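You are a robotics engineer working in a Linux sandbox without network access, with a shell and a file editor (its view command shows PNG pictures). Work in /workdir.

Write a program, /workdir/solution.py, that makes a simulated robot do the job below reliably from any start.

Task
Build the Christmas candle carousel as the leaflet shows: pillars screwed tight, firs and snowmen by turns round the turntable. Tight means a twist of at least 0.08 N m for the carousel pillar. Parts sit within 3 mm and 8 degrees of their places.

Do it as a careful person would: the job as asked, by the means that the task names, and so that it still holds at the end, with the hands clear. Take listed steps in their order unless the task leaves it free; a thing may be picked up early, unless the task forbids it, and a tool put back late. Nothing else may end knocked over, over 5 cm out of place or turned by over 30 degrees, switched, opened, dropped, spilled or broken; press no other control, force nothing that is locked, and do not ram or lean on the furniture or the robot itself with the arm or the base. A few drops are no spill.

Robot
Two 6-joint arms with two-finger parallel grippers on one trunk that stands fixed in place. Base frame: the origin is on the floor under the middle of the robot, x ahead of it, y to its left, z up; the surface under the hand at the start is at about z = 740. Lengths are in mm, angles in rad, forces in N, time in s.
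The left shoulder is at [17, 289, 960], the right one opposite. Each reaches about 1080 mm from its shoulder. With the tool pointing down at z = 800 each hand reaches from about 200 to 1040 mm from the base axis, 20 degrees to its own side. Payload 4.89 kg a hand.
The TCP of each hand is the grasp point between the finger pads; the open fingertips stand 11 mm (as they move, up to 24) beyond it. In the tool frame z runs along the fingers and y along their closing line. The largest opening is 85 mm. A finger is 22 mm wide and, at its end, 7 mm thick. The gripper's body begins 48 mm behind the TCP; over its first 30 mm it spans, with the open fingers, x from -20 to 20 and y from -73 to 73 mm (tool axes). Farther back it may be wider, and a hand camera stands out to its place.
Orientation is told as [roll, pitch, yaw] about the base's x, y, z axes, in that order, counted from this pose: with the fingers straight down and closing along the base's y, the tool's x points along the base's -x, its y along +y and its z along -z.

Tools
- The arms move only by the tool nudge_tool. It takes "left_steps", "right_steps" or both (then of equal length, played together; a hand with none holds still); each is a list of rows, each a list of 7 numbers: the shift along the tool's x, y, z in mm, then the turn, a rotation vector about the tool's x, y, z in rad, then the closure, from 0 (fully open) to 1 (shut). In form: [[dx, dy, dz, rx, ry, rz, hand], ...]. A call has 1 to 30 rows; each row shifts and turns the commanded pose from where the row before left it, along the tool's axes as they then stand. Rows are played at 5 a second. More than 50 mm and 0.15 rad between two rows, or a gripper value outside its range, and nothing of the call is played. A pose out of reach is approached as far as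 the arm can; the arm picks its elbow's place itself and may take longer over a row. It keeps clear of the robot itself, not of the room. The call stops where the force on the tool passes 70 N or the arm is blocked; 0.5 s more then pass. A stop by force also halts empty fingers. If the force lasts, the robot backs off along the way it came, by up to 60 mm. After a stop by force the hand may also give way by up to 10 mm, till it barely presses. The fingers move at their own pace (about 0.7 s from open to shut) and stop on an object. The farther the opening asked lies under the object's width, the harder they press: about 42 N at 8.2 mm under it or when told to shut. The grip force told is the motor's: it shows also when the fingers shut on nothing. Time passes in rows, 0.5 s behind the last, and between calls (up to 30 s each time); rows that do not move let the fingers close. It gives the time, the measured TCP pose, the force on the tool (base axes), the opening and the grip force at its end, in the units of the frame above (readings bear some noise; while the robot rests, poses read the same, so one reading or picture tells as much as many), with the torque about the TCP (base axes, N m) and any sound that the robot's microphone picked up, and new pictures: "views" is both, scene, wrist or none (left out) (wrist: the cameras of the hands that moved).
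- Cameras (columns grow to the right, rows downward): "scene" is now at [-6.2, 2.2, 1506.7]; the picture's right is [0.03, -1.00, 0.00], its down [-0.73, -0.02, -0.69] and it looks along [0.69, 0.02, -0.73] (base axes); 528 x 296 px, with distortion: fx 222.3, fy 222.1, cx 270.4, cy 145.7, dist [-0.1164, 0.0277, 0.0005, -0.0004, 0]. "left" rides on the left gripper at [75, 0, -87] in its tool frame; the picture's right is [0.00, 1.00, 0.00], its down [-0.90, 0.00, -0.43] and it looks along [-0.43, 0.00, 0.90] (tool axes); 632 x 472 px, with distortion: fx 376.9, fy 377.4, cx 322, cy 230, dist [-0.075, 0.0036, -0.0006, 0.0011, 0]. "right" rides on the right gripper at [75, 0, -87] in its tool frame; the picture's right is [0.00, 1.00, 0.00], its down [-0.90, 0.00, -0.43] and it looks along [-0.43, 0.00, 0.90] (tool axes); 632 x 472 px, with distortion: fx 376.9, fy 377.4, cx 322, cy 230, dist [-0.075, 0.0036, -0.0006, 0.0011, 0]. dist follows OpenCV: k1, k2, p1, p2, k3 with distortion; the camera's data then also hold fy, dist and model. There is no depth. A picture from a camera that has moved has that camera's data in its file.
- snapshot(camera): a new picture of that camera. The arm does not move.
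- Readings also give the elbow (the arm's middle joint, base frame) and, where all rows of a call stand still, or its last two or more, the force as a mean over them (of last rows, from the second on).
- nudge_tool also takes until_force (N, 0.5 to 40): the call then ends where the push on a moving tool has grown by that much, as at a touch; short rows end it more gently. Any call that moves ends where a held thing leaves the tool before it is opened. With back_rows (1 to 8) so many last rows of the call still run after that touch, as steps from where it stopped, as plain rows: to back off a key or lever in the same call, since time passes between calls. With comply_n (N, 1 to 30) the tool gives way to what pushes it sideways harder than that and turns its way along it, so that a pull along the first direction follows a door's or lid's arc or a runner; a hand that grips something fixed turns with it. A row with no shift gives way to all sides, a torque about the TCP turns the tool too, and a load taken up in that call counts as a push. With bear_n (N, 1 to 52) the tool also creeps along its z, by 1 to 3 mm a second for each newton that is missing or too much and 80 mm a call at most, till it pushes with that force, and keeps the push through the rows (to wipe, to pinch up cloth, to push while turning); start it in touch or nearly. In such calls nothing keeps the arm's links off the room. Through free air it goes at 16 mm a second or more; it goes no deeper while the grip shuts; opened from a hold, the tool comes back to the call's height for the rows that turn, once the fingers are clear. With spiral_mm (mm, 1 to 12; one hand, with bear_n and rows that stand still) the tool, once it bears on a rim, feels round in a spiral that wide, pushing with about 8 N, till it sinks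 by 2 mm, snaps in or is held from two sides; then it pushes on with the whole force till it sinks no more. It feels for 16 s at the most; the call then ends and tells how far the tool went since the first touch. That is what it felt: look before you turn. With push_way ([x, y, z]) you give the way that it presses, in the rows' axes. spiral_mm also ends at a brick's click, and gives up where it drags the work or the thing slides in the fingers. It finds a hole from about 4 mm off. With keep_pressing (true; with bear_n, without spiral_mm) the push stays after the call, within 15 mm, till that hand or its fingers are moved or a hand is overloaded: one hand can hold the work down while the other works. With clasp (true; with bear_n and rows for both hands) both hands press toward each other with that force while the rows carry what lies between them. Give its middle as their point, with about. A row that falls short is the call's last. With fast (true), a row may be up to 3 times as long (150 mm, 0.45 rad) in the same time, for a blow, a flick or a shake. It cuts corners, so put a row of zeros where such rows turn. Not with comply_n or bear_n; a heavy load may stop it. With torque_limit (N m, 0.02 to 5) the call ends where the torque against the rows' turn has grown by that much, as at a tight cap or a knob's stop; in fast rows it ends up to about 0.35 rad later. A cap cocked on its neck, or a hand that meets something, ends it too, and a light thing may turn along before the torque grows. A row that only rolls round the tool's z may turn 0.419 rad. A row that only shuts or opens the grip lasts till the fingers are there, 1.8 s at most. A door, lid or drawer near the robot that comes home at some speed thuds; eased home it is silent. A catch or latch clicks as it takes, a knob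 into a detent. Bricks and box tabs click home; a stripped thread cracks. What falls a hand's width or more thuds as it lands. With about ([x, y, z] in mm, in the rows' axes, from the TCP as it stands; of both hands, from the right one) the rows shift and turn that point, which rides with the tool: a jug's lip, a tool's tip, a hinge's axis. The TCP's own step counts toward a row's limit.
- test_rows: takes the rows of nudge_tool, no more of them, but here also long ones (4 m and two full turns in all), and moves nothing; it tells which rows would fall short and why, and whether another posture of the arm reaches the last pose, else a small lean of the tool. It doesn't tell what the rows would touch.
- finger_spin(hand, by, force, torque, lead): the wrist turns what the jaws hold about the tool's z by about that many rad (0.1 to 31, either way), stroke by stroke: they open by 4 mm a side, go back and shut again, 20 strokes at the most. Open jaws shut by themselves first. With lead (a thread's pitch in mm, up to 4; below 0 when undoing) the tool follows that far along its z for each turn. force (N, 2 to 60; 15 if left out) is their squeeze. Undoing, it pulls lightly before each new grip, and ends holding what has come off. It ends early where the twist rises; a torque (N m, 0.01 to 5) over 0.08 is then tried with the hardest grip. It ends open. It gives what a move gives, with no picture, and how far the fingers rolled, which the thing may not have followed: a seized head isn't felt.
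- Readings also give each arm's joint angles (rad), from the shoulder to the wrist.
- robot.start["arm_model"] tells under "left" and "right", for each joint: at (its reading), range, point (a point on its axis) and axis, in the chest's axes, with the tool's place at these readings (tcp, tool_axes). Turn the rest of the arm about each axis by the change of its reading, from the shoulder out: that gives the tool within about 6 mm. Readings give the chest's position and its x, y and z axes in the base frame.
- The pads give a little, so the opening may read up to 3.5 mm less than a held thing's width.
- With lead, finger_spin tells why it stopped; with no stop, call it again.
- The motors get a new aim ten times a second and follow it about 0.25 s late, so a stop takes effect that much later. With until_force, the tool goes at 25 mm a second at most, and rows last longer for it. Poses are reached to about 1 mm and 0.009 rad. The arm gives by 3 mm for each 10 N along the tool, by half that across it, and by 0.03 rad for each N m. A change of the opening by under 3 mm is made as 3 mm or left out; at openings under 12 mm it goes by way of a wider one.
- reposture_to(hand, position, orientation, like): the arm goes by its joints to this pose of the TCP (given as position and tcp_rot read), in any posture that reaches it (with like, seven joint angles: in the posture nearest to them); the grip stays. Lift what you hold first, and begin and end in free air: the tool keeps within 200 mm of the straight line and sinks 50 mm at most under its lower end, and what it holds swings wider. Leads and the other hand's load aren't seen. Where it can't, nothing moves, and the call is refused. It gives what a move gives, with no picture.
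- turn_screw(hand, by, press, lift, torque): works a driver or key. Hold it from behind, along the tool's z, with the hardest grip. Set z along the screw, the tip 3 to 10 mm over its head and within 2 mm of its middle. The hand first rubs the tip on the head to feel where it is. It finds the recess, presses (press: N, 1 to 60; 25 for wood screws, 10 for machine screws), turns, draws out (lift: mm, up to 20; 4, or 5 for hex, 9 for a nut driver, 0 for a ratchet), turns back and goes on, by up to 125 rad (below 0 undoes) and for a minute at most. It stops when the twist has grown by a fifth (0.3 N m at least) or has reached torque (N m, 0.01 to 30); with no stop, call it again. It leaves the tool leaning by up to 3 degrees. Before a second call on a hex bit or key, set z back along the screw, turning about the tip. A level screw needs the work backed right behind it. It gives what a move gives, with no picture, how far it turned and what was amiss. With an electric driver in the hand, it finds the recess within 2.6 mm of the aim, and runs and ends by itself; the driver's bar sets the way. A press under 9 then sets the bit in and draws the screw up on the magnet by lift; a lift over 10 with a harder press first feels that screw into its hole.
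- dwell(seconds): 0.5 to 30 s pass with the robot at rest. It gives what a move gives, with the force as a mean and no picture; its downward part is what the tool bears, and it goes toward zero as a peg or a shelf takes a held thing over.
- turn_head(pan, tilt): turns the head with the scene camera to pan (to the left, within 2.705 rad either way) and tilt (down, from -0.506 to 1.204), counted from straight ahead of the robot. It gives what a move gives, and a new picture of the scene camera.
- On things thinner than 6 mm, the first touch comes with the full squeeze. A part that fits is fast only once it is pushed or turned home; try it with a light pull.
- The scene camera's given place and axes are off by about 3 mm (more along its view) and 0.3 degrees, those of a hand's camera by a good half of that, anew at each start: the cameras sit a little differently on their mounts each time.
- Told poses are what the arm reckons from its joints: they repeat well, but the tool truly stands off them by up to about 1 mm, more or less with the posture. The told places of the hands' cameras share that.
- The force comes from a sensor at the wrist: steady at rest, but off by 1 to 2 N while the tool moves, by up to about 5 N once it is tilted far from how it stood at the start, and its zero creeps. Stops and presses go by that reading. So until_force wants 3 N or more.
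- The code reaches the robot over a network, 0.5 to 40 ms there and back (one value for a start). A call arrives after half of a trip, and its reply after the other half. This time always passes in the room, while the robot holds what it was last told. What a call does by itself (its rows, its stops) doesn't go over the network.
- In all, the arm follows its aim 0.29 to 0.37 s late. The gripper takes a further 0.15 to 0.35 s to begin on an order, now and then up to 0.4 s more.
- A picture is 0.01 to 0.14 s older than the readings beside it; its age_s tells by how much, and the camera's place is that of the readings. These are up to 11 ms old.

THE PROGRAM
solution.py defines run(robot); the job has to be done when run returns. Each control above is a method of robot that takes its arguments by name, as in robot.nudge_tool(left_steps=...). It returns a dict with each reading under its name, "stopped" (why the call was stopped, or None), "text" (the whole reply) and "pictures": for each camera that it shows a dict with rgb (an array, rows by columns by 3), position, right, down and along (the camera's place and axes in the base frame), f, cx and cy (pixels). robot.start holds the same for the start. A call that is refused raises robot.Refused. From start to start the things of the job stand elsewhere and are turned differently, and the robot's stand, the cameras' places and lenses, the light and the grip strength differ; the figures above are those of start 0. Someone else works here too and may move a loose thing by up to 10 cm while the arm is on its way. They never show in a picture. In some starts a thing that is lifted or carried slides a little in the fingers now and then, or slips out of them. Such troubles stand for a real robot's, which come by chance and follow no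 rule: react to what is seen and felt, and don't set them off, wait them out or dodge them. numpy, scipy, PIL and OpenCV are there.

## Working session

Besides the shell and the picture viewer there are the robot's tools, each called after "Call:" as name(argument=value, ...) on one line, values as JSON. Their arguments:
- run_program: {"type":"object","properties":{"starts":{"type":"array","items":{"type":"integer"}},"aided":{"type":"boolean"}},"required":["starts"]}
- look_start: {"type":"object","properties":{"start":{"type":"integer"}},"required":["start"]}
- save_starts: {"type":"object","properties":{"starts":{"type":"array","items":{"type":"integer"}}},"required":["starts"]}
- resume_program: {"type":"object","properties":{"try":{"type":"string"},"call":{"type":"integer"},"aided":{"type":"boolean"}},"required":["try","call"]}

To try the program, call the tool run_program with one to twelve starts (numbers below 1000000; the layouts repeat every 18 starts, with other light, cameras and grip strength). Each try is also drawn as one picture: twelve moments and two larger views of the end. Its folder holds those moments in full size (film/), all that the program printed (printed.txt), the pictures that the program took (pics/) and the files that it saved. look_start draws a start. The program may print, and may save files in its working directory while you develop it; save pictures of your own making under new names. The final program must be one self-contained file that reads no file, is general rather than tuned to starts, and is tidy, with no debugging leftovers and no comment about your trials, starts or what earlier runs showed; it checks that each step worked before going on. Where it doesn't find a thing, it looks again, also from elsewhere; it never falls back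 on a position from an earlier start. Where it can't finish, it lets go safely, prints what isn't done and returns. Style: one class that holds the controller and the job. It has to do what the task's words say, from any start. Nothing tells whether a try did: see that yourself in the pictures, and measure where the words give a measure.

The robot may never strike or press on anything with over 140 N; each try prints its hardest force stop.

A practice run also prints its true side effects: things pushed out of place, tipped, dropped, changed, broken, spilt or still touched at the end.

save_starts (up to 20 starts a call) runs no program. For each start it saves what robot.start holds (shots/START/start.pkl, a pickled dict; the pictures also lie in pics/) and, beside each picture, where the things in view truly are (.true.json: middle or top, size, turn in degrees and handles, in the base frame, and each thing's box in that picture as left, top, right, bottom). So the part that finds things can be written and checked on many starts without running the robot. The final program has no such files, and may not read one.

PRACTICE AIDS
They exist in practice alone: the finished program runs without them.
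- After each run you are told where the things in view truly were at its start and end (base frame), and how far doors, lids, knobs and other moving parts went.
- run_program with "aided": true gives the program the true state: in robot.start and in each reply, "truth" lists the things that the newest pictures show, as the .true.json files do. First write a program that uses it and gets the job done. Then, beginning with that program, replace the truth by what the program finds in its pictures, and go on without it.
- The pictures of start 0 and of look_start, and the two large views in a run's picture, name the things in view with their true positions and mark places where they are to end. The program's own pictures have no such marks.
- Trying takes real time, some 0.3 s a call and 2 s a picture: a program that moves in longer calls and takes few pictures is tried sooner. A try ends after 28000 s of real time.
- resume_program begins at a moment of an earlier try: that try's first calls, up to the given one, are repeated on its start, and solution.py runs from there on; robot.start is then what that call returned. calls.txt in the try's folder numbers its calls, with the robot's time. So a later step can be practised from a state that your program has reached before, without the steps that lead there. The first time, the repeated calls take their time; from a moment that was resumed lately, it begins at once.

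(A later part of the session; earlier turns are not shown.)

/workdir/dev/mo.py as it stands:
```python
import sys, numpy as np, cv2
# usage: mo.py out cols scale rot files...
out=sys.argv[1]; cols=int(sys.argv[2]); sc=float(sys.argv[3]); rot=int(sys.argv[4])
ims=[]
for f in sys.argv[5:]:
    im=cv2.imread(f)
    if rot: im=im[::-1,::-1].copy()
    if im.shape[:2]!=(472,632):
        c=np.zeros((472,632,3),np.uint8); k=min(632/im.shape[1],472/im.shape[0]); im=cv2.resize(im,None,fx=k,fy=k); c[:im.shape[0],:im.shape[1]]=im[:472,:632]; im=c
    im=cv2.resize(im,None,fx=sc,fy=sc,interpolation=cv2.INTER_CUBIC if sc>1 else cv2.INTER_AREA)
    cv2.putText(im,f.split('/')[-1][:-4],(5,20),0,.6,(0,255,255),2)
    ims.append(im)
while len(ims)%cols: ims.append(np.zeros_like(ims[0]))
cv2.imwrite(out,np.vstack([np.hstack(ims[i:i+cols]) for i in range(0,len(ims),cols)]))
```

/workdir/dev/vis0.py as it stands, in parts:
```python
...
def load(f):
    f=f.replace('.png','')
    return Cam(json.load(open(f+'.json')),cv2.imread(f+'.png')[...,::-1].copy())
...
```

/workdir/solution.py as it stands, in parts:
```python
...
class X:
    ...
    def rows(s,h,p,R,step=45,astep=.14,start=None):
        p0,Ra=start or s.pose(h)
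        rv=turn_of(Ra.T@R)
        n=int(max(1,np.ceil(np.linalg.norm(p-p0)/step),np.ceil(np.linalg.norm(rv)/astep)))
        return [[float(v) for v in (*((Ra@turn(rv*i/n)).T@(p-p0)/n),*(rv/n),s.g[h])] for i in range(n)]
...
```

View /workdir/dev/m0.png

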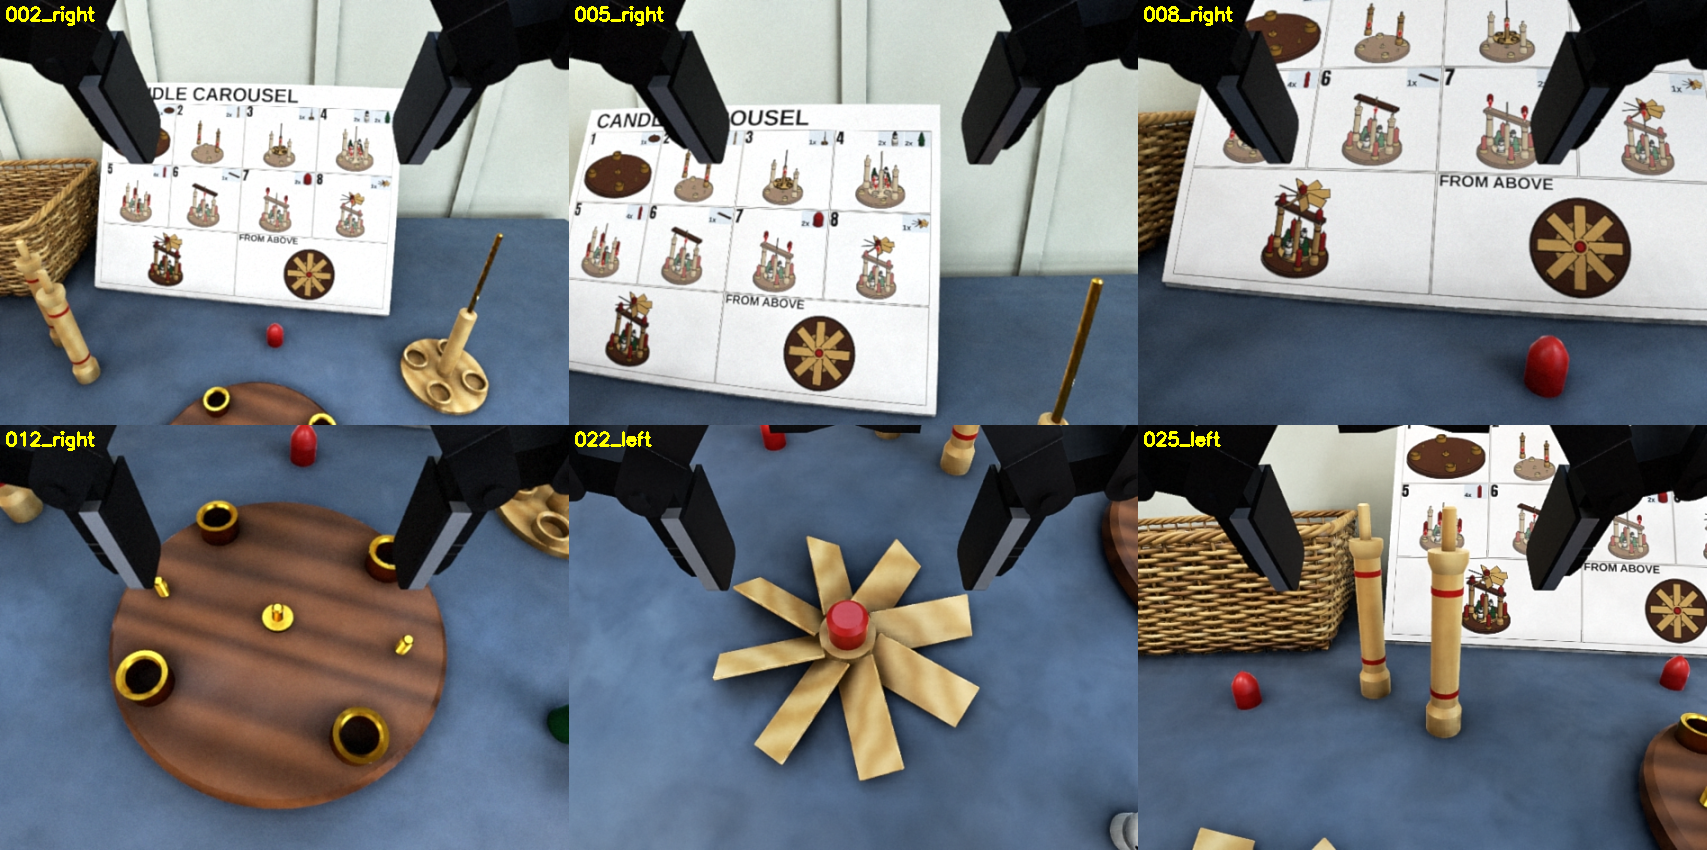

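View /workdir/dev/m1.png

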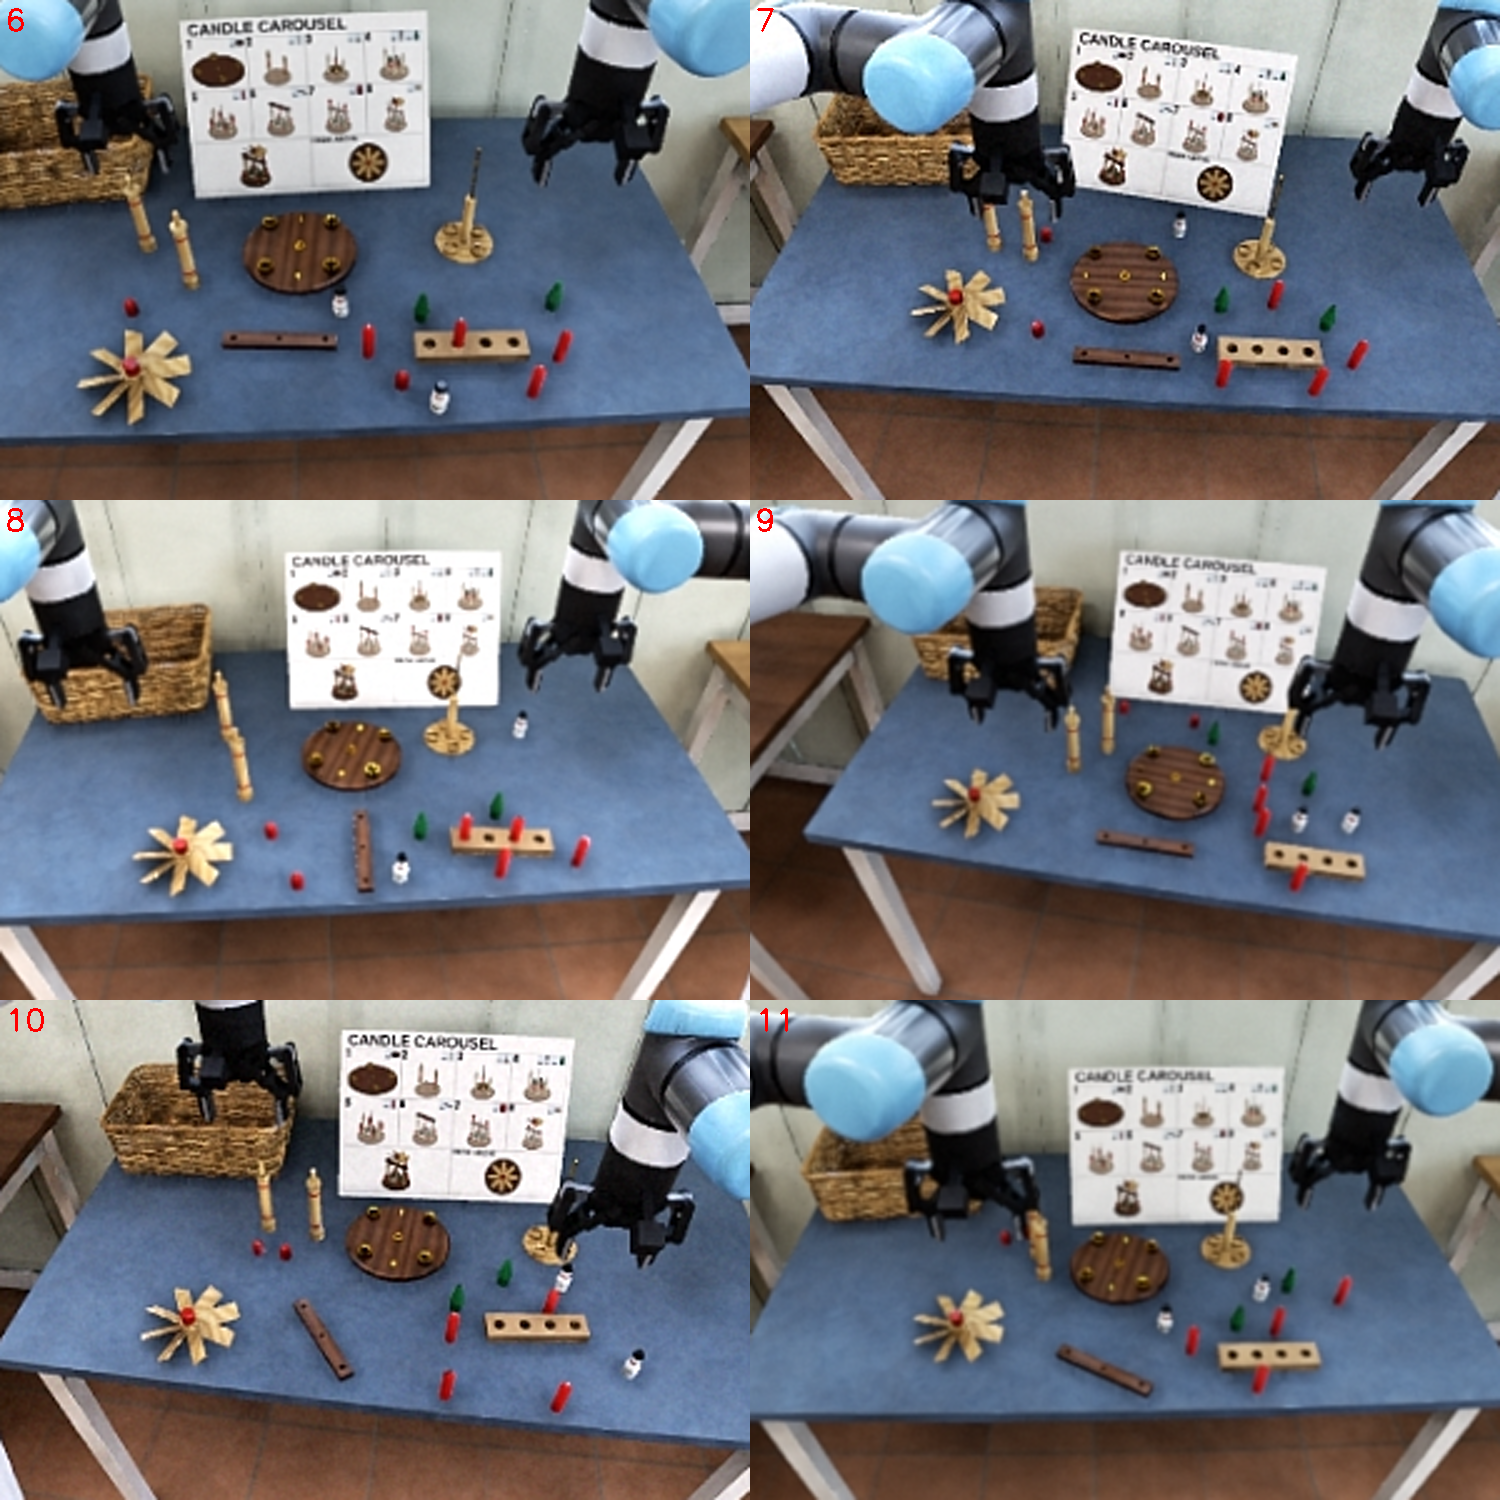

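```bash
cd /workdir && python3 dev/mo.py dev/m1.png 3 0.9 1 runs/009_start0/pics/{276_right,285_right,313_right,347_right}.png runs/010_start0/pics/{382_right,400_right,412_right,441_right,474_left}.png runs/005_start0/pics/{020_left,024_left,035_left}.png; python3 - <<'E'
import json,pickle
for s in range(18):
    T=json.load(open(f'/workdir/shots/{s}/pics/000_scene.true.json'))['things']
    print(s,len(T),' '.join(f"{t['name'].split()[-1][:4]}({t['centre'][0]:.0f},{t['centre'][1]:.0f}{','+str(int(t['yaw'])) if t['name'].split()[-1] in('base','bridge') else ''})" for t in T))
st=pickle.load(open('/workdir/shots/0/start.pkl','rb'))
print(st.keys()); print(st['arm_model'])
E
```

```text
0 16 base(713,-68,-105) fini(849,279) fini(870,-87) turn(820,-277) fir(658,-225) snow(540,68) fir(639,-362) snow(665,-312) brid(560,-93,-81) whee(647,215) cand(612,-253) cand(483,-312) cand(545,-300) cand(566,-406) pill(819,122) pill(867,177)
1 16 base(821,32,-94) fini(681,85) fini(854,223) turn(898,-163) fir(665,-53) snow(676,164) fir(846,-262) snow(668,11) brid(572,28,-115) whee(655,409) cand(745,-168) cand(586,-142) cand(696,-101) cand(595,-282) pill(798,177) pill(722,252)
2 16 base(781,58,-3) fini(595,-12) fini(588,99) turn(753,-132) fir(636,-29) snow(745,-231) fir(642,-274) snow(650,-111) brid(517,49,-85) whee(620,294) cand(511,-92) cand(649,-166) cand(650,-201) cand(567,-263) pill(846,220) pill(765,282)
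3 16 base(689,115,7) fini(627,-112) fini(858,247) turn(768,-133) fir(838,71) snow(804,-51) fir(659,-246) snow(509,51) brid(492,-117,88) whee(652,332) cand(608,-19) cand(601,-60) cand(676,-82) cand(619,-292) pill(859,178) pill(796,275)
4 16 base(713,71,-92) fini(817,379) fini(830,227) turn(835,-167) fir(802,-79) snow(850,-48) fir(714,-327) snow(498,-340) brid(532,68,60) whee(643,335) cand(725,-126) cand(497,-147) cand(609,-269) cand(621,-359) pill(859,99) pill(842,165)
5 16 base(792,-11,-89) fini(801,118) fini(949,168) turn(931,-189) fir(765,-133) snow(716,-430) fir(776,-401) snow(865,-297) brid(644,-17,-78) whee(770,385) cand(730,-291) cand(708,-208) cand(590,-219) cand(786,-314) pill(825,230) pill(878,227)
6 16 base(781,50,178) fini(520,-90) fini(669,306) turn(797,-221) fir(637,-130) snow(481,-136) fir(650,-333) snow(655,-11) brid(600,79,-94) whee(545,279) cand(574,-48) cand(574,-175) cand(552,-318) cand(495,-268) pill(725,220) pill(812,304)
7 16 base(685,2,-87) fini(788,150) fini(569,137) turn(760,-241) fir(638,-161) snow(817,-96) fir(609,-332) snow(556,-119) brid(524,-7,-91) whee(613,277) cand(490,-151) cand(650,-249) cand(482,-292) cand(535,-362) pill(743,172) pill(764,242)
8 16 base(881,-52,162) fini(698,90) fini(593,48) turn(926,-241) fir(681,-151) snow(599,-110) fir(718,-284) snow(931,-379) brid(654,-57,-1) whee(658,228) cand(593,-265) cand(659,-218) cand(651,-298) cand(606,-391) pill(792,138) pill(957,181)
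9 16 base(740,15,-93) fini(936,141) fini(916,-10) turn(895,-189) fir(869,-49) snow(674,-207) fir(763,-230) snow(688,-298) brid(587,51,89) whee(623,360) cand(648,-140) cand(702,-138) cand(545,-198) cand(784,-151) pill(814,154) pill(747,207)
10 16 base(784,34,-2) fini(732,225) fini(738,275) turn(819,-237) fir(651,-70) snow(719,-248) fir(718,-149) snow(555,-335) brid(560,133,36) whee(557,343) cand(482,-58) cand(586,-63) cand(654,-217) cand(481,-219) pill(790,180) pill(801,271)
11 16 base(813,-48,167) fini(900,170) fini(917,126) turn(863,-255) fir(666,-240) snow(739,-297) fir(756,-350) snow(669,-118) brid(578,-14,60) whee(672,228) cand(615,-157) cand(538,-252) cand(653,-304) cand(722,-437) pill(801,91) pill(858,106)
12 16 base(768,-32,96) fini(574,67) fini(512,97) turn(781,-241) fir(624,-175) snow(667,-434) fir(660,-322) snow(653,-275) brid(589,-55,-123) whee(657,208) cand(576,-168) cand(557,-283) cand(499,-202) cand(524,-429) pill(810,104) pill(866,179)
13 16 base(822,53,-5) fini(528,-16) fini(676,-38) turn(846,-209) fir(597,-67) snow(786,-78) fir(650,-243) snow(541,-281) brid(617,86,-132) whee(641,382) cand(671,-165) cand(734,-117) cand(542,-195) cand(684,-335) pill(758,240) pill(875,187)
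14 16 base(771,-65,-162) fini(540,65) fini(788,256) turn(851,-279) fir(677,-218) snow(616,-423) fir(757,-348) snow(768,-469) brid(606,10,-77) whee(660,221) cand(622,-130) cand(533,-233) cand(555,-288) cand(749,-257) pill(909,99) pill(829,85)
15 16 base(828,-22,180) fini(634,21) fini(943,271) turn(867,-249) fir(819,-156) snow(792,-432) fir(763,-185) snow(770,-379) brid(747,141,0) whee(677,271) cand(749,-140) cand(645,-210) cand(635,-352) cand(697,-335) pill(922,148) pill(863,262)
16 16 base(824,-50,174) fini(934,140) fini(600,21) turn(794,-233) fir(584,-111) snow(743,-390) fir(755,-342) snow(707,-338) brid(656,-93,88) whee(714,207) cand(563,-201) cand(595,-158) cand(562,-278) cand(637,-392) pill(876,91) pill(839,198)
17 16 base(870,59,-97) fini(1024,-43) fini(728,125) turn(915,-140) fir(814,-98) snow(797,-224) fir(890,-234) snow(1025,-122) brid(648,55,-80) whee(749,348) cand(751,-70) cand(664,-77) cand(794,-268) cand(746,-237) pill(835,198) pill(962,209)
dict_keys(['stopped', 'text', 't', 'left_position', 'left_tcp_rot', 'left_force', 'left_ft_torque', 'left_width', 'left_grip_force', 'left_joint angles', 'left_elbow', 'right_position', 'right_tcp_rot', 'right_force', 'right_ft_torque', 'right_width', 'right_grip_force', 'right_joint angles', 'right_elbow', 'chest position', 'chest axes', 'head pan, tilt', 'pictures', 'arm_model'])
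{'left': {'at': [0.31817, 0.17017, 0.0, 1.57795, 1.74952, 1.57062, 0.31835], 'range': [[-2.96706, 2.96706], [-1.65806, 1.95477], [0.0, 0.0], [0.03491, 2.86234], [-1.15192, 4.76475], [-2.96706, 2.96706], [-3.05433, 3.05433]], 'point': [[60.0, 420.0, 0.0], [16.8, 288.9, 0.0], [16.8, 288.9, 0.0], [126.2, 390.8, 418.9], [492.7, 270.1, 349.7], [452.9, 149.5, 349.7], [548.0, 118.1, 249.8]], 'axis': [[0.0, 0.0, -1.0], [0.3129, 0.9498, 0.0], [0.0, 0.0, 0.0], [0.3129, 0.9498, 0.0], [-0.3129, -0.9498, 0.0], [0.9498, -0.3129, 0.0013], [-0.0012, 0.0005, 1.0]], 'slides': [False, False, False, False, False, False, False], 'tcp': [548.2, 118.0, 107.8], 'tool_axes': [[-1.0, -0.0002, -0.0012], [-0.0002, 1.0, -0.0005], [0.0012, -0.0005, -1.0]]}, 'right': {'at': [-0.08116, 0.34331, 0.0, 1.49994, 1.84307, 1.57115, -0.08098], 'range': [[-2.96706, 2.96706], [-1.65806, 1.95477], [0.0, 0.0], [0.03491, 2.86234], [-1.15192, 4.76475], [-2.96706, 2.96706], [-3.05433, 3.05433]], 'point': [[60.0, -420.0, 0.0], [71.2, -282.5, 0.0], [71.2, -282.5, 0.0], [203.2, -424.6, 400.2], [579.4, -455.2, 294.7], [589.7, -328.6, 294.7], [689.4, -336.8, 194.7]], 'axis': [[0.0, 0.0, 1.0], [0.0811, 0.9967, 0.0], [0.0, 0.0, 0.0], [0.0811, 0.9967, 0.0], [-0.0811, -0.9967, 0.0], [-0.9967, 0.0811, 0.0003], [-0.0003, -0.0003, -1.0]], 'slides': [False, False, False, False, False, False, False], 'tcp': [689.3, -336.8, 52.6], 'tool_axes': [[-1.0, 0.0002, 0.0003], [0.0002, 1.0, -0.0003], [-0.0003, -0.0003, -1.0]]}}
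```

View /workdir/dev/m1.png

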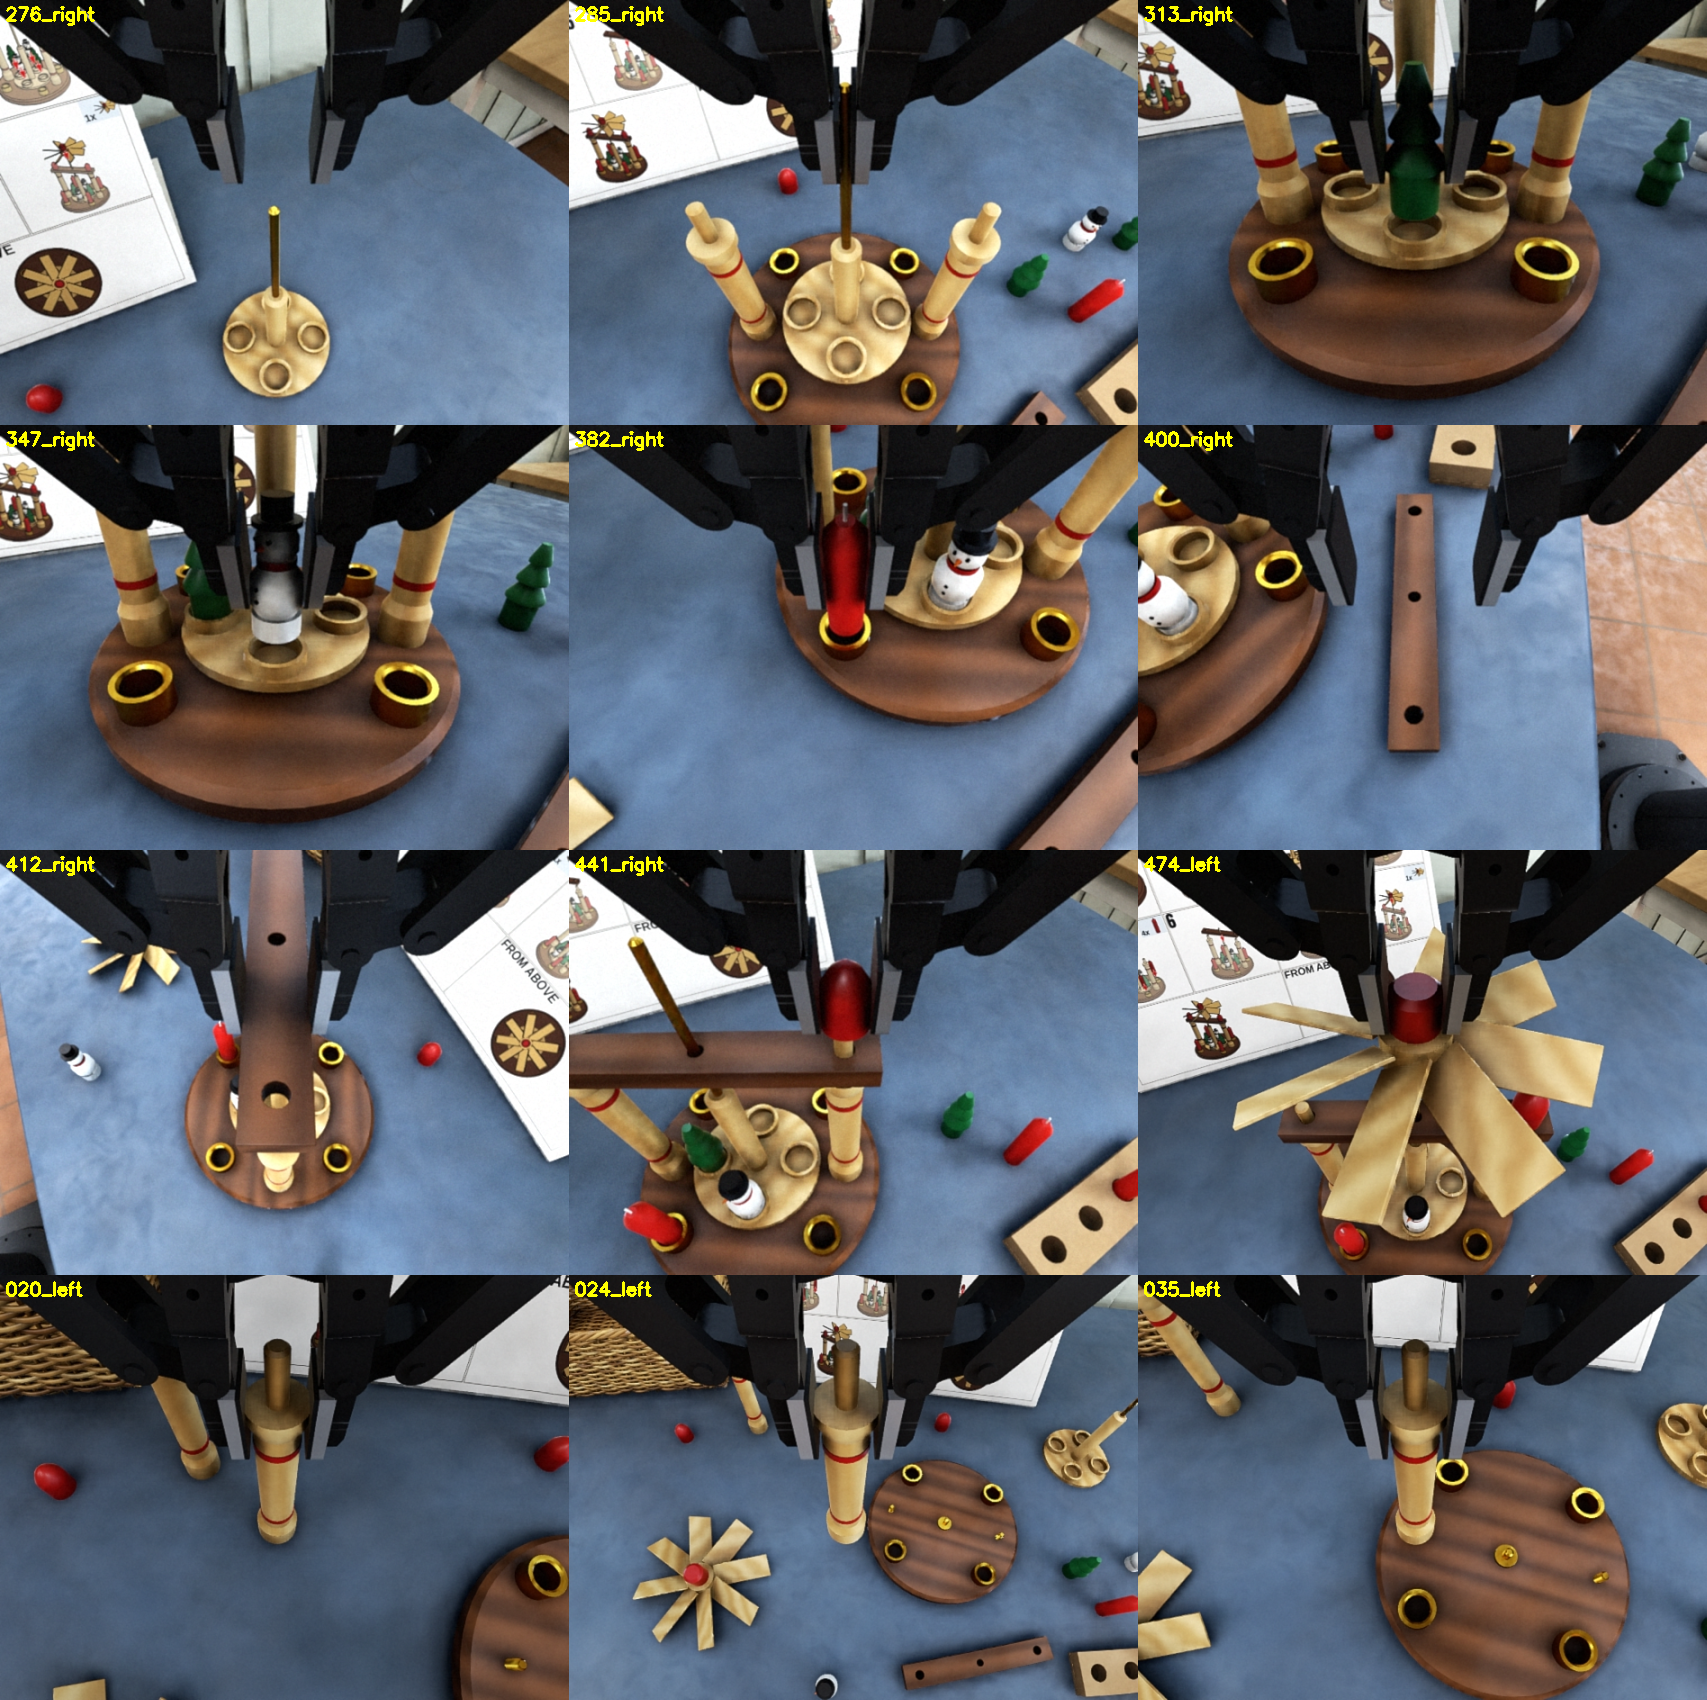

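```bash
cd /workdir
cat > dev/k0.py <<'E'
import numpy as np
import cv2
from types import SimpleNamespace as Bag
from scipy import ndimage, optimize
from scipy.spatial.transform import Rotation

UP = np.array([0.0, 0.0, 1.0])
SIDE = {'left': 1, 'right': -1}


def unit(v):
    return v / (np.linalg.norm(v, axis=-1, keepdims=True) + 1e-12)


def dot(a, b):
    return (a * b).sum(-1)


def turn(vector):
    return Rotation.from_rotvec(vector).as_matrix()


def turn_of(matrix):
    return Rotation.from_matrix(matrix).as_rotvec()


def heading(angle):
    return np.stack([np.cos(angle), np.sin(angle), np.zeros_like(angle, dtype=float)], -1)


def wrap(angle, period=2 * np.pi):
    return (angle + period / 2) % period - period / 2


def hand_axes(yaw, tilt):
    ahead, c, s = heading(yaw), np.cos(tilt)[..., None], np.sin(tilt)[..., None]
    return np.stack([-c * ahead - s * UP, heading(yaw + np.pi / 2), s * ahead - c * UP], -1)


def arm_shape(hand, poses):
    axes = hand_axes(poses[:, 3], poses[:, 4])
    along = axes[:, :, 2]
    shoulder = np.array([60.0, 420.0 * SIDE[hand], 960.0])
    wrist = poses[:, :3] - 242 * along
    arm = wrist - shoulder
    azimuth = np.arctan2(arm[:, 1], arm[:, 0]) + SIDE[hand] * np.arcsin(134 / np.maximum(np.hypot(arm[:, 0], arm[:, 1]), 135))
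    ahead, across = heading(azimuth), heading(azimuth + np.pi / 2)
    link = unit(np.cross(along, across))
    knuckle = wrist - 100 * link
    out, rise = dot(knuckle - shoulder, ahead), knuckle[:, 2] - shoulder[2]
    span = np.hypot(out, rise)
    lift = np.arctan2(rise, out) + np.arccos(np.clip((span ** 2 + 425 ** 2 - 392 ** 2) / (2 * 425 * span), -1, 1))
    elbow = shoulder + 425 * (np.cos(lift)[:, None] * ahead + np.sin(lift)[:, None] * UP)
    roll = np.arctan2(dot(axes[:, :, 1], link), -dot(axes[:, :, 0], link))
    return Bag(axes=axes, span=span, roll=roll, azimuth=azimuth, skew=dot(along, across), wrist=wrist, knuckle=knuckle, elbow=elbow,
               forearm=shoulder + out[:, None] * ahead + rise[:, None] * UP)
E
python3 - <<'E'
import sys; sys.path.insert(0,'/workdir/dev')
from k0 import *
for h,p in(('left',[548.0,117.9,1067.8,0,0]),('right',[689.3,-337,1012.6,0,0])):
    print(arm_shape(h,np.array([p],float)))
E
grep -n "" runs/010_start0/calls.txt | sed -n '400,404p'; sed -n 1,12p runs/010_start0/printed.txt
```

```text
namespace(axes=array([[[-1.000000e+00,  6.123234e-17,  0.000000e+00],
        [-0.000000e+00,  1.000000e+00,  0.000000e+00],
        [-0.000000e+00,  0.000000e+00, -1.000000e+00]]]), span=array([576.36499463]), roll=array([-0.31866624]), azimuth=array([-0.31866624]), skew=array([0.]), wrist=array([[ 548. ,  117.9, 1309.8]]), knuckle=array([[ 453.03458706,  149.23002305, 1309.8       ]]), elbow=array([[ 128.56843388,  397.37859977, 1378.82173073]]), forearm=array([[ 495.01681795,  276.4836764 , 1309.8       ]]))
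namespace(axes=array([[[-1.000000e+00,  6.123234e-17,  0.000000e+00],
        [-0.000000e+00,  1.000000e+00,  0.000000e+00],
        [-0.000000e+00,  0.000000e+00, -1.000000e+00]]]), span=array([598.03990827]), roll=array([-0.08157142]), azimuth=array([-0.08157142]), skew=array([0.]), wrist=array([[ 689.3, -337. , 1254.6]]), knuckle=array([[ 589.63251036, -328.85190154, 1254.6       ]]), elbow=array([[ 202.47168921, -431.64746253, 1360.23887166]]), forearm=array([[ 578.71405842, -462.40633766, 1254.6       ]]))
400:400 577.7 s nudge_tool
401:401 580.7 s nudge_tool
402:402 582.0 s nudge_tool
403:403 583.4 s nudge_tool
404:404 583.4 s snapshot
BA [ 6.980315e+02 -6.686610e+01 -2.067500e+00  7.707156e+02 -5.035000e-01
 -8.049000e-01  8.757000e-01 -1.000000e-04  1.000000e-03 -3.100000e-03] 0.25 153
fine err [-0.3  -0.03  0.5 ]
grip t475.3 r [565.2, -406.2, 790.7] [-0.002, 0.0, 0.003] F[0.2, 0.0, -0.3] T[0.01, 0.01, -0.01] w15.5 g41.9 
fine err [0.37 0.45 0.1 ]
by t486.9 r [677.8, 3.0, 823.3] [0.003, -0.007, -0.49] F[-0.1, -0.4, 0.9] T[0.04, -0.13, -0.02] w15.5 g41.7 ["stopped in row 7 (right hand): the force on the tool changed by as much as was asked; the commanded pose now lies on the row's line, as far along as the tool got"]
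    short candle [612.0, -253.0, 771.0] 57.0 0 [740.0, 802.0]
    short candle [483.0, -312.0, 771.0] -29.0 0 [740.0, 802.0]
    short candle [545.0, -300.0, 775.0] -90.0 0 [744.0, 806.0]
    short candle [678.0, 3.0, 804.0] 54.0 1 [773.0, 835.0]
by t488.0 r [678.2, 3.0, 823.0] [0.007, -0.012, -0.49] F[-0.1, 0.1, 3.1] T[-0.05, -0.24, -0.04] w15.5 g41.8 
by t489.1 r [678.3, 2.8, 822.6] [0.009, -0.015, -0.49] F[1.3, -0.5, 8.3] T[-0.02, -0.26, 0.0] w15.5 g41.6 
```

```bash
cd /workdir && cat > dev/c1.py <<'E'
import json
class C:
    def __init__(s,robot):
        s.r=robot; s.last=robot.start; s.at={h:np.r_[s.last[h+'_position'],0,0] for h in SIDE}; s.log=[]
    def go(s,h,*goals,g=0.):
        p=np.array(s.last[h+'_position']); R=Rotation.from_euler('xyz',s.last[h+'_tcp_rot']).as_matrix()@np.diag([-1.,1,-1]); rows=[]
        for goal in goals:
            a=s.at[h]; goal=np.array(goal,float); d=goal-a
            n=int(max(1,np.ceil(np.linalg.norm(d[:3])/45),np.ceil(np.hypot(d[3],d[4])/.14)))
            for i in range(1,n+1):
                q=a+d*i/n; A=hand_axes(q[3],q[4]); rows.append([float(v) for v in (*(R.T@(q[:3]-p)),*turn_of(R.T@A),g)]); p,R=q[:3],A
            s.at[h]=goal
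        rows.append([0]*6+[g])
        for i in range(0,len(rows),30):
            s.last=s.r.nudge_tool(**{h+'_steps':rows[i:i+30]})
            if s.last['stopped']: print('STOP',s.last['stopped'])
    def look(s,h,tag):
        s.r.snapshot(camera=h); s.log.append([h,tag,list(map(float,s.at[h]))])
def ok(h,q):
    a=arm_shape(h,np.array([q])); return a.span[0]<805 and abs(a.roll[0])<2.9
def aim(target,yaw,tilt,dist):
    A=hand_axes(np.array(yaw),np.array(tilt)); return np.r_[target-A@(np.array([75,0,-87])+dist*np.array([-.284,0,.959])),yaw,tilt]
def run(robot):
    c=C(robot); T=robot.start['truth']
    b=np.array([t for t in T if 'base' in t['name']][0]['centre']); b[2]=771
    for h in SIDE: c.go(h,np.r_[c.at[h][:2],1080,0,0],[480,SIDE[h]*480,1100,0,0])
    for h,sd in SIDE.items():
        for q in ([520,sd*380,1090,0,-.2],[740,sd*400,1060,-sd*.2,-.1],[800,sd*110,1050,-sd*.2,-.05],[520,sd*100,1090,0,-.2]):
            if not ok(h,q): print('no',q)
            c.go(h,q); c.look(h,'survey')
        for yaw,tilt in ((-1.1,0),(0,.45),(1.1,0)):
            for dy in np.arange(0,1.5,.1):
                q=aim(b,yaw-sd*.45-np.sign(yaw)*dy*.5,tilt+dy*.2,300 if tilt==0 else 300); q[2]=max(q[2],975)
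                if ok(h,q): break
            else: print('no calib',yaw); continue
            c.go(h,np.r_[q[:2],max(q[2],1000),q[3:]] if ok(h,np.r_[q[:2],1000,q[3:]]) else q,q); c.look(h,'calib')
        c.go(h,[600,sd*200,1050,0,0],[480,sd*480,1100,0,0])
    robot.snapshot(camera='scene'); c.log.append(['scene','survey',[]])
    json.dump({'log':c.log,'truth':T},open('log.json','w'))
E
cat dev/k0.py dev/c1.py > solution.py
```

```text
(no output)
```

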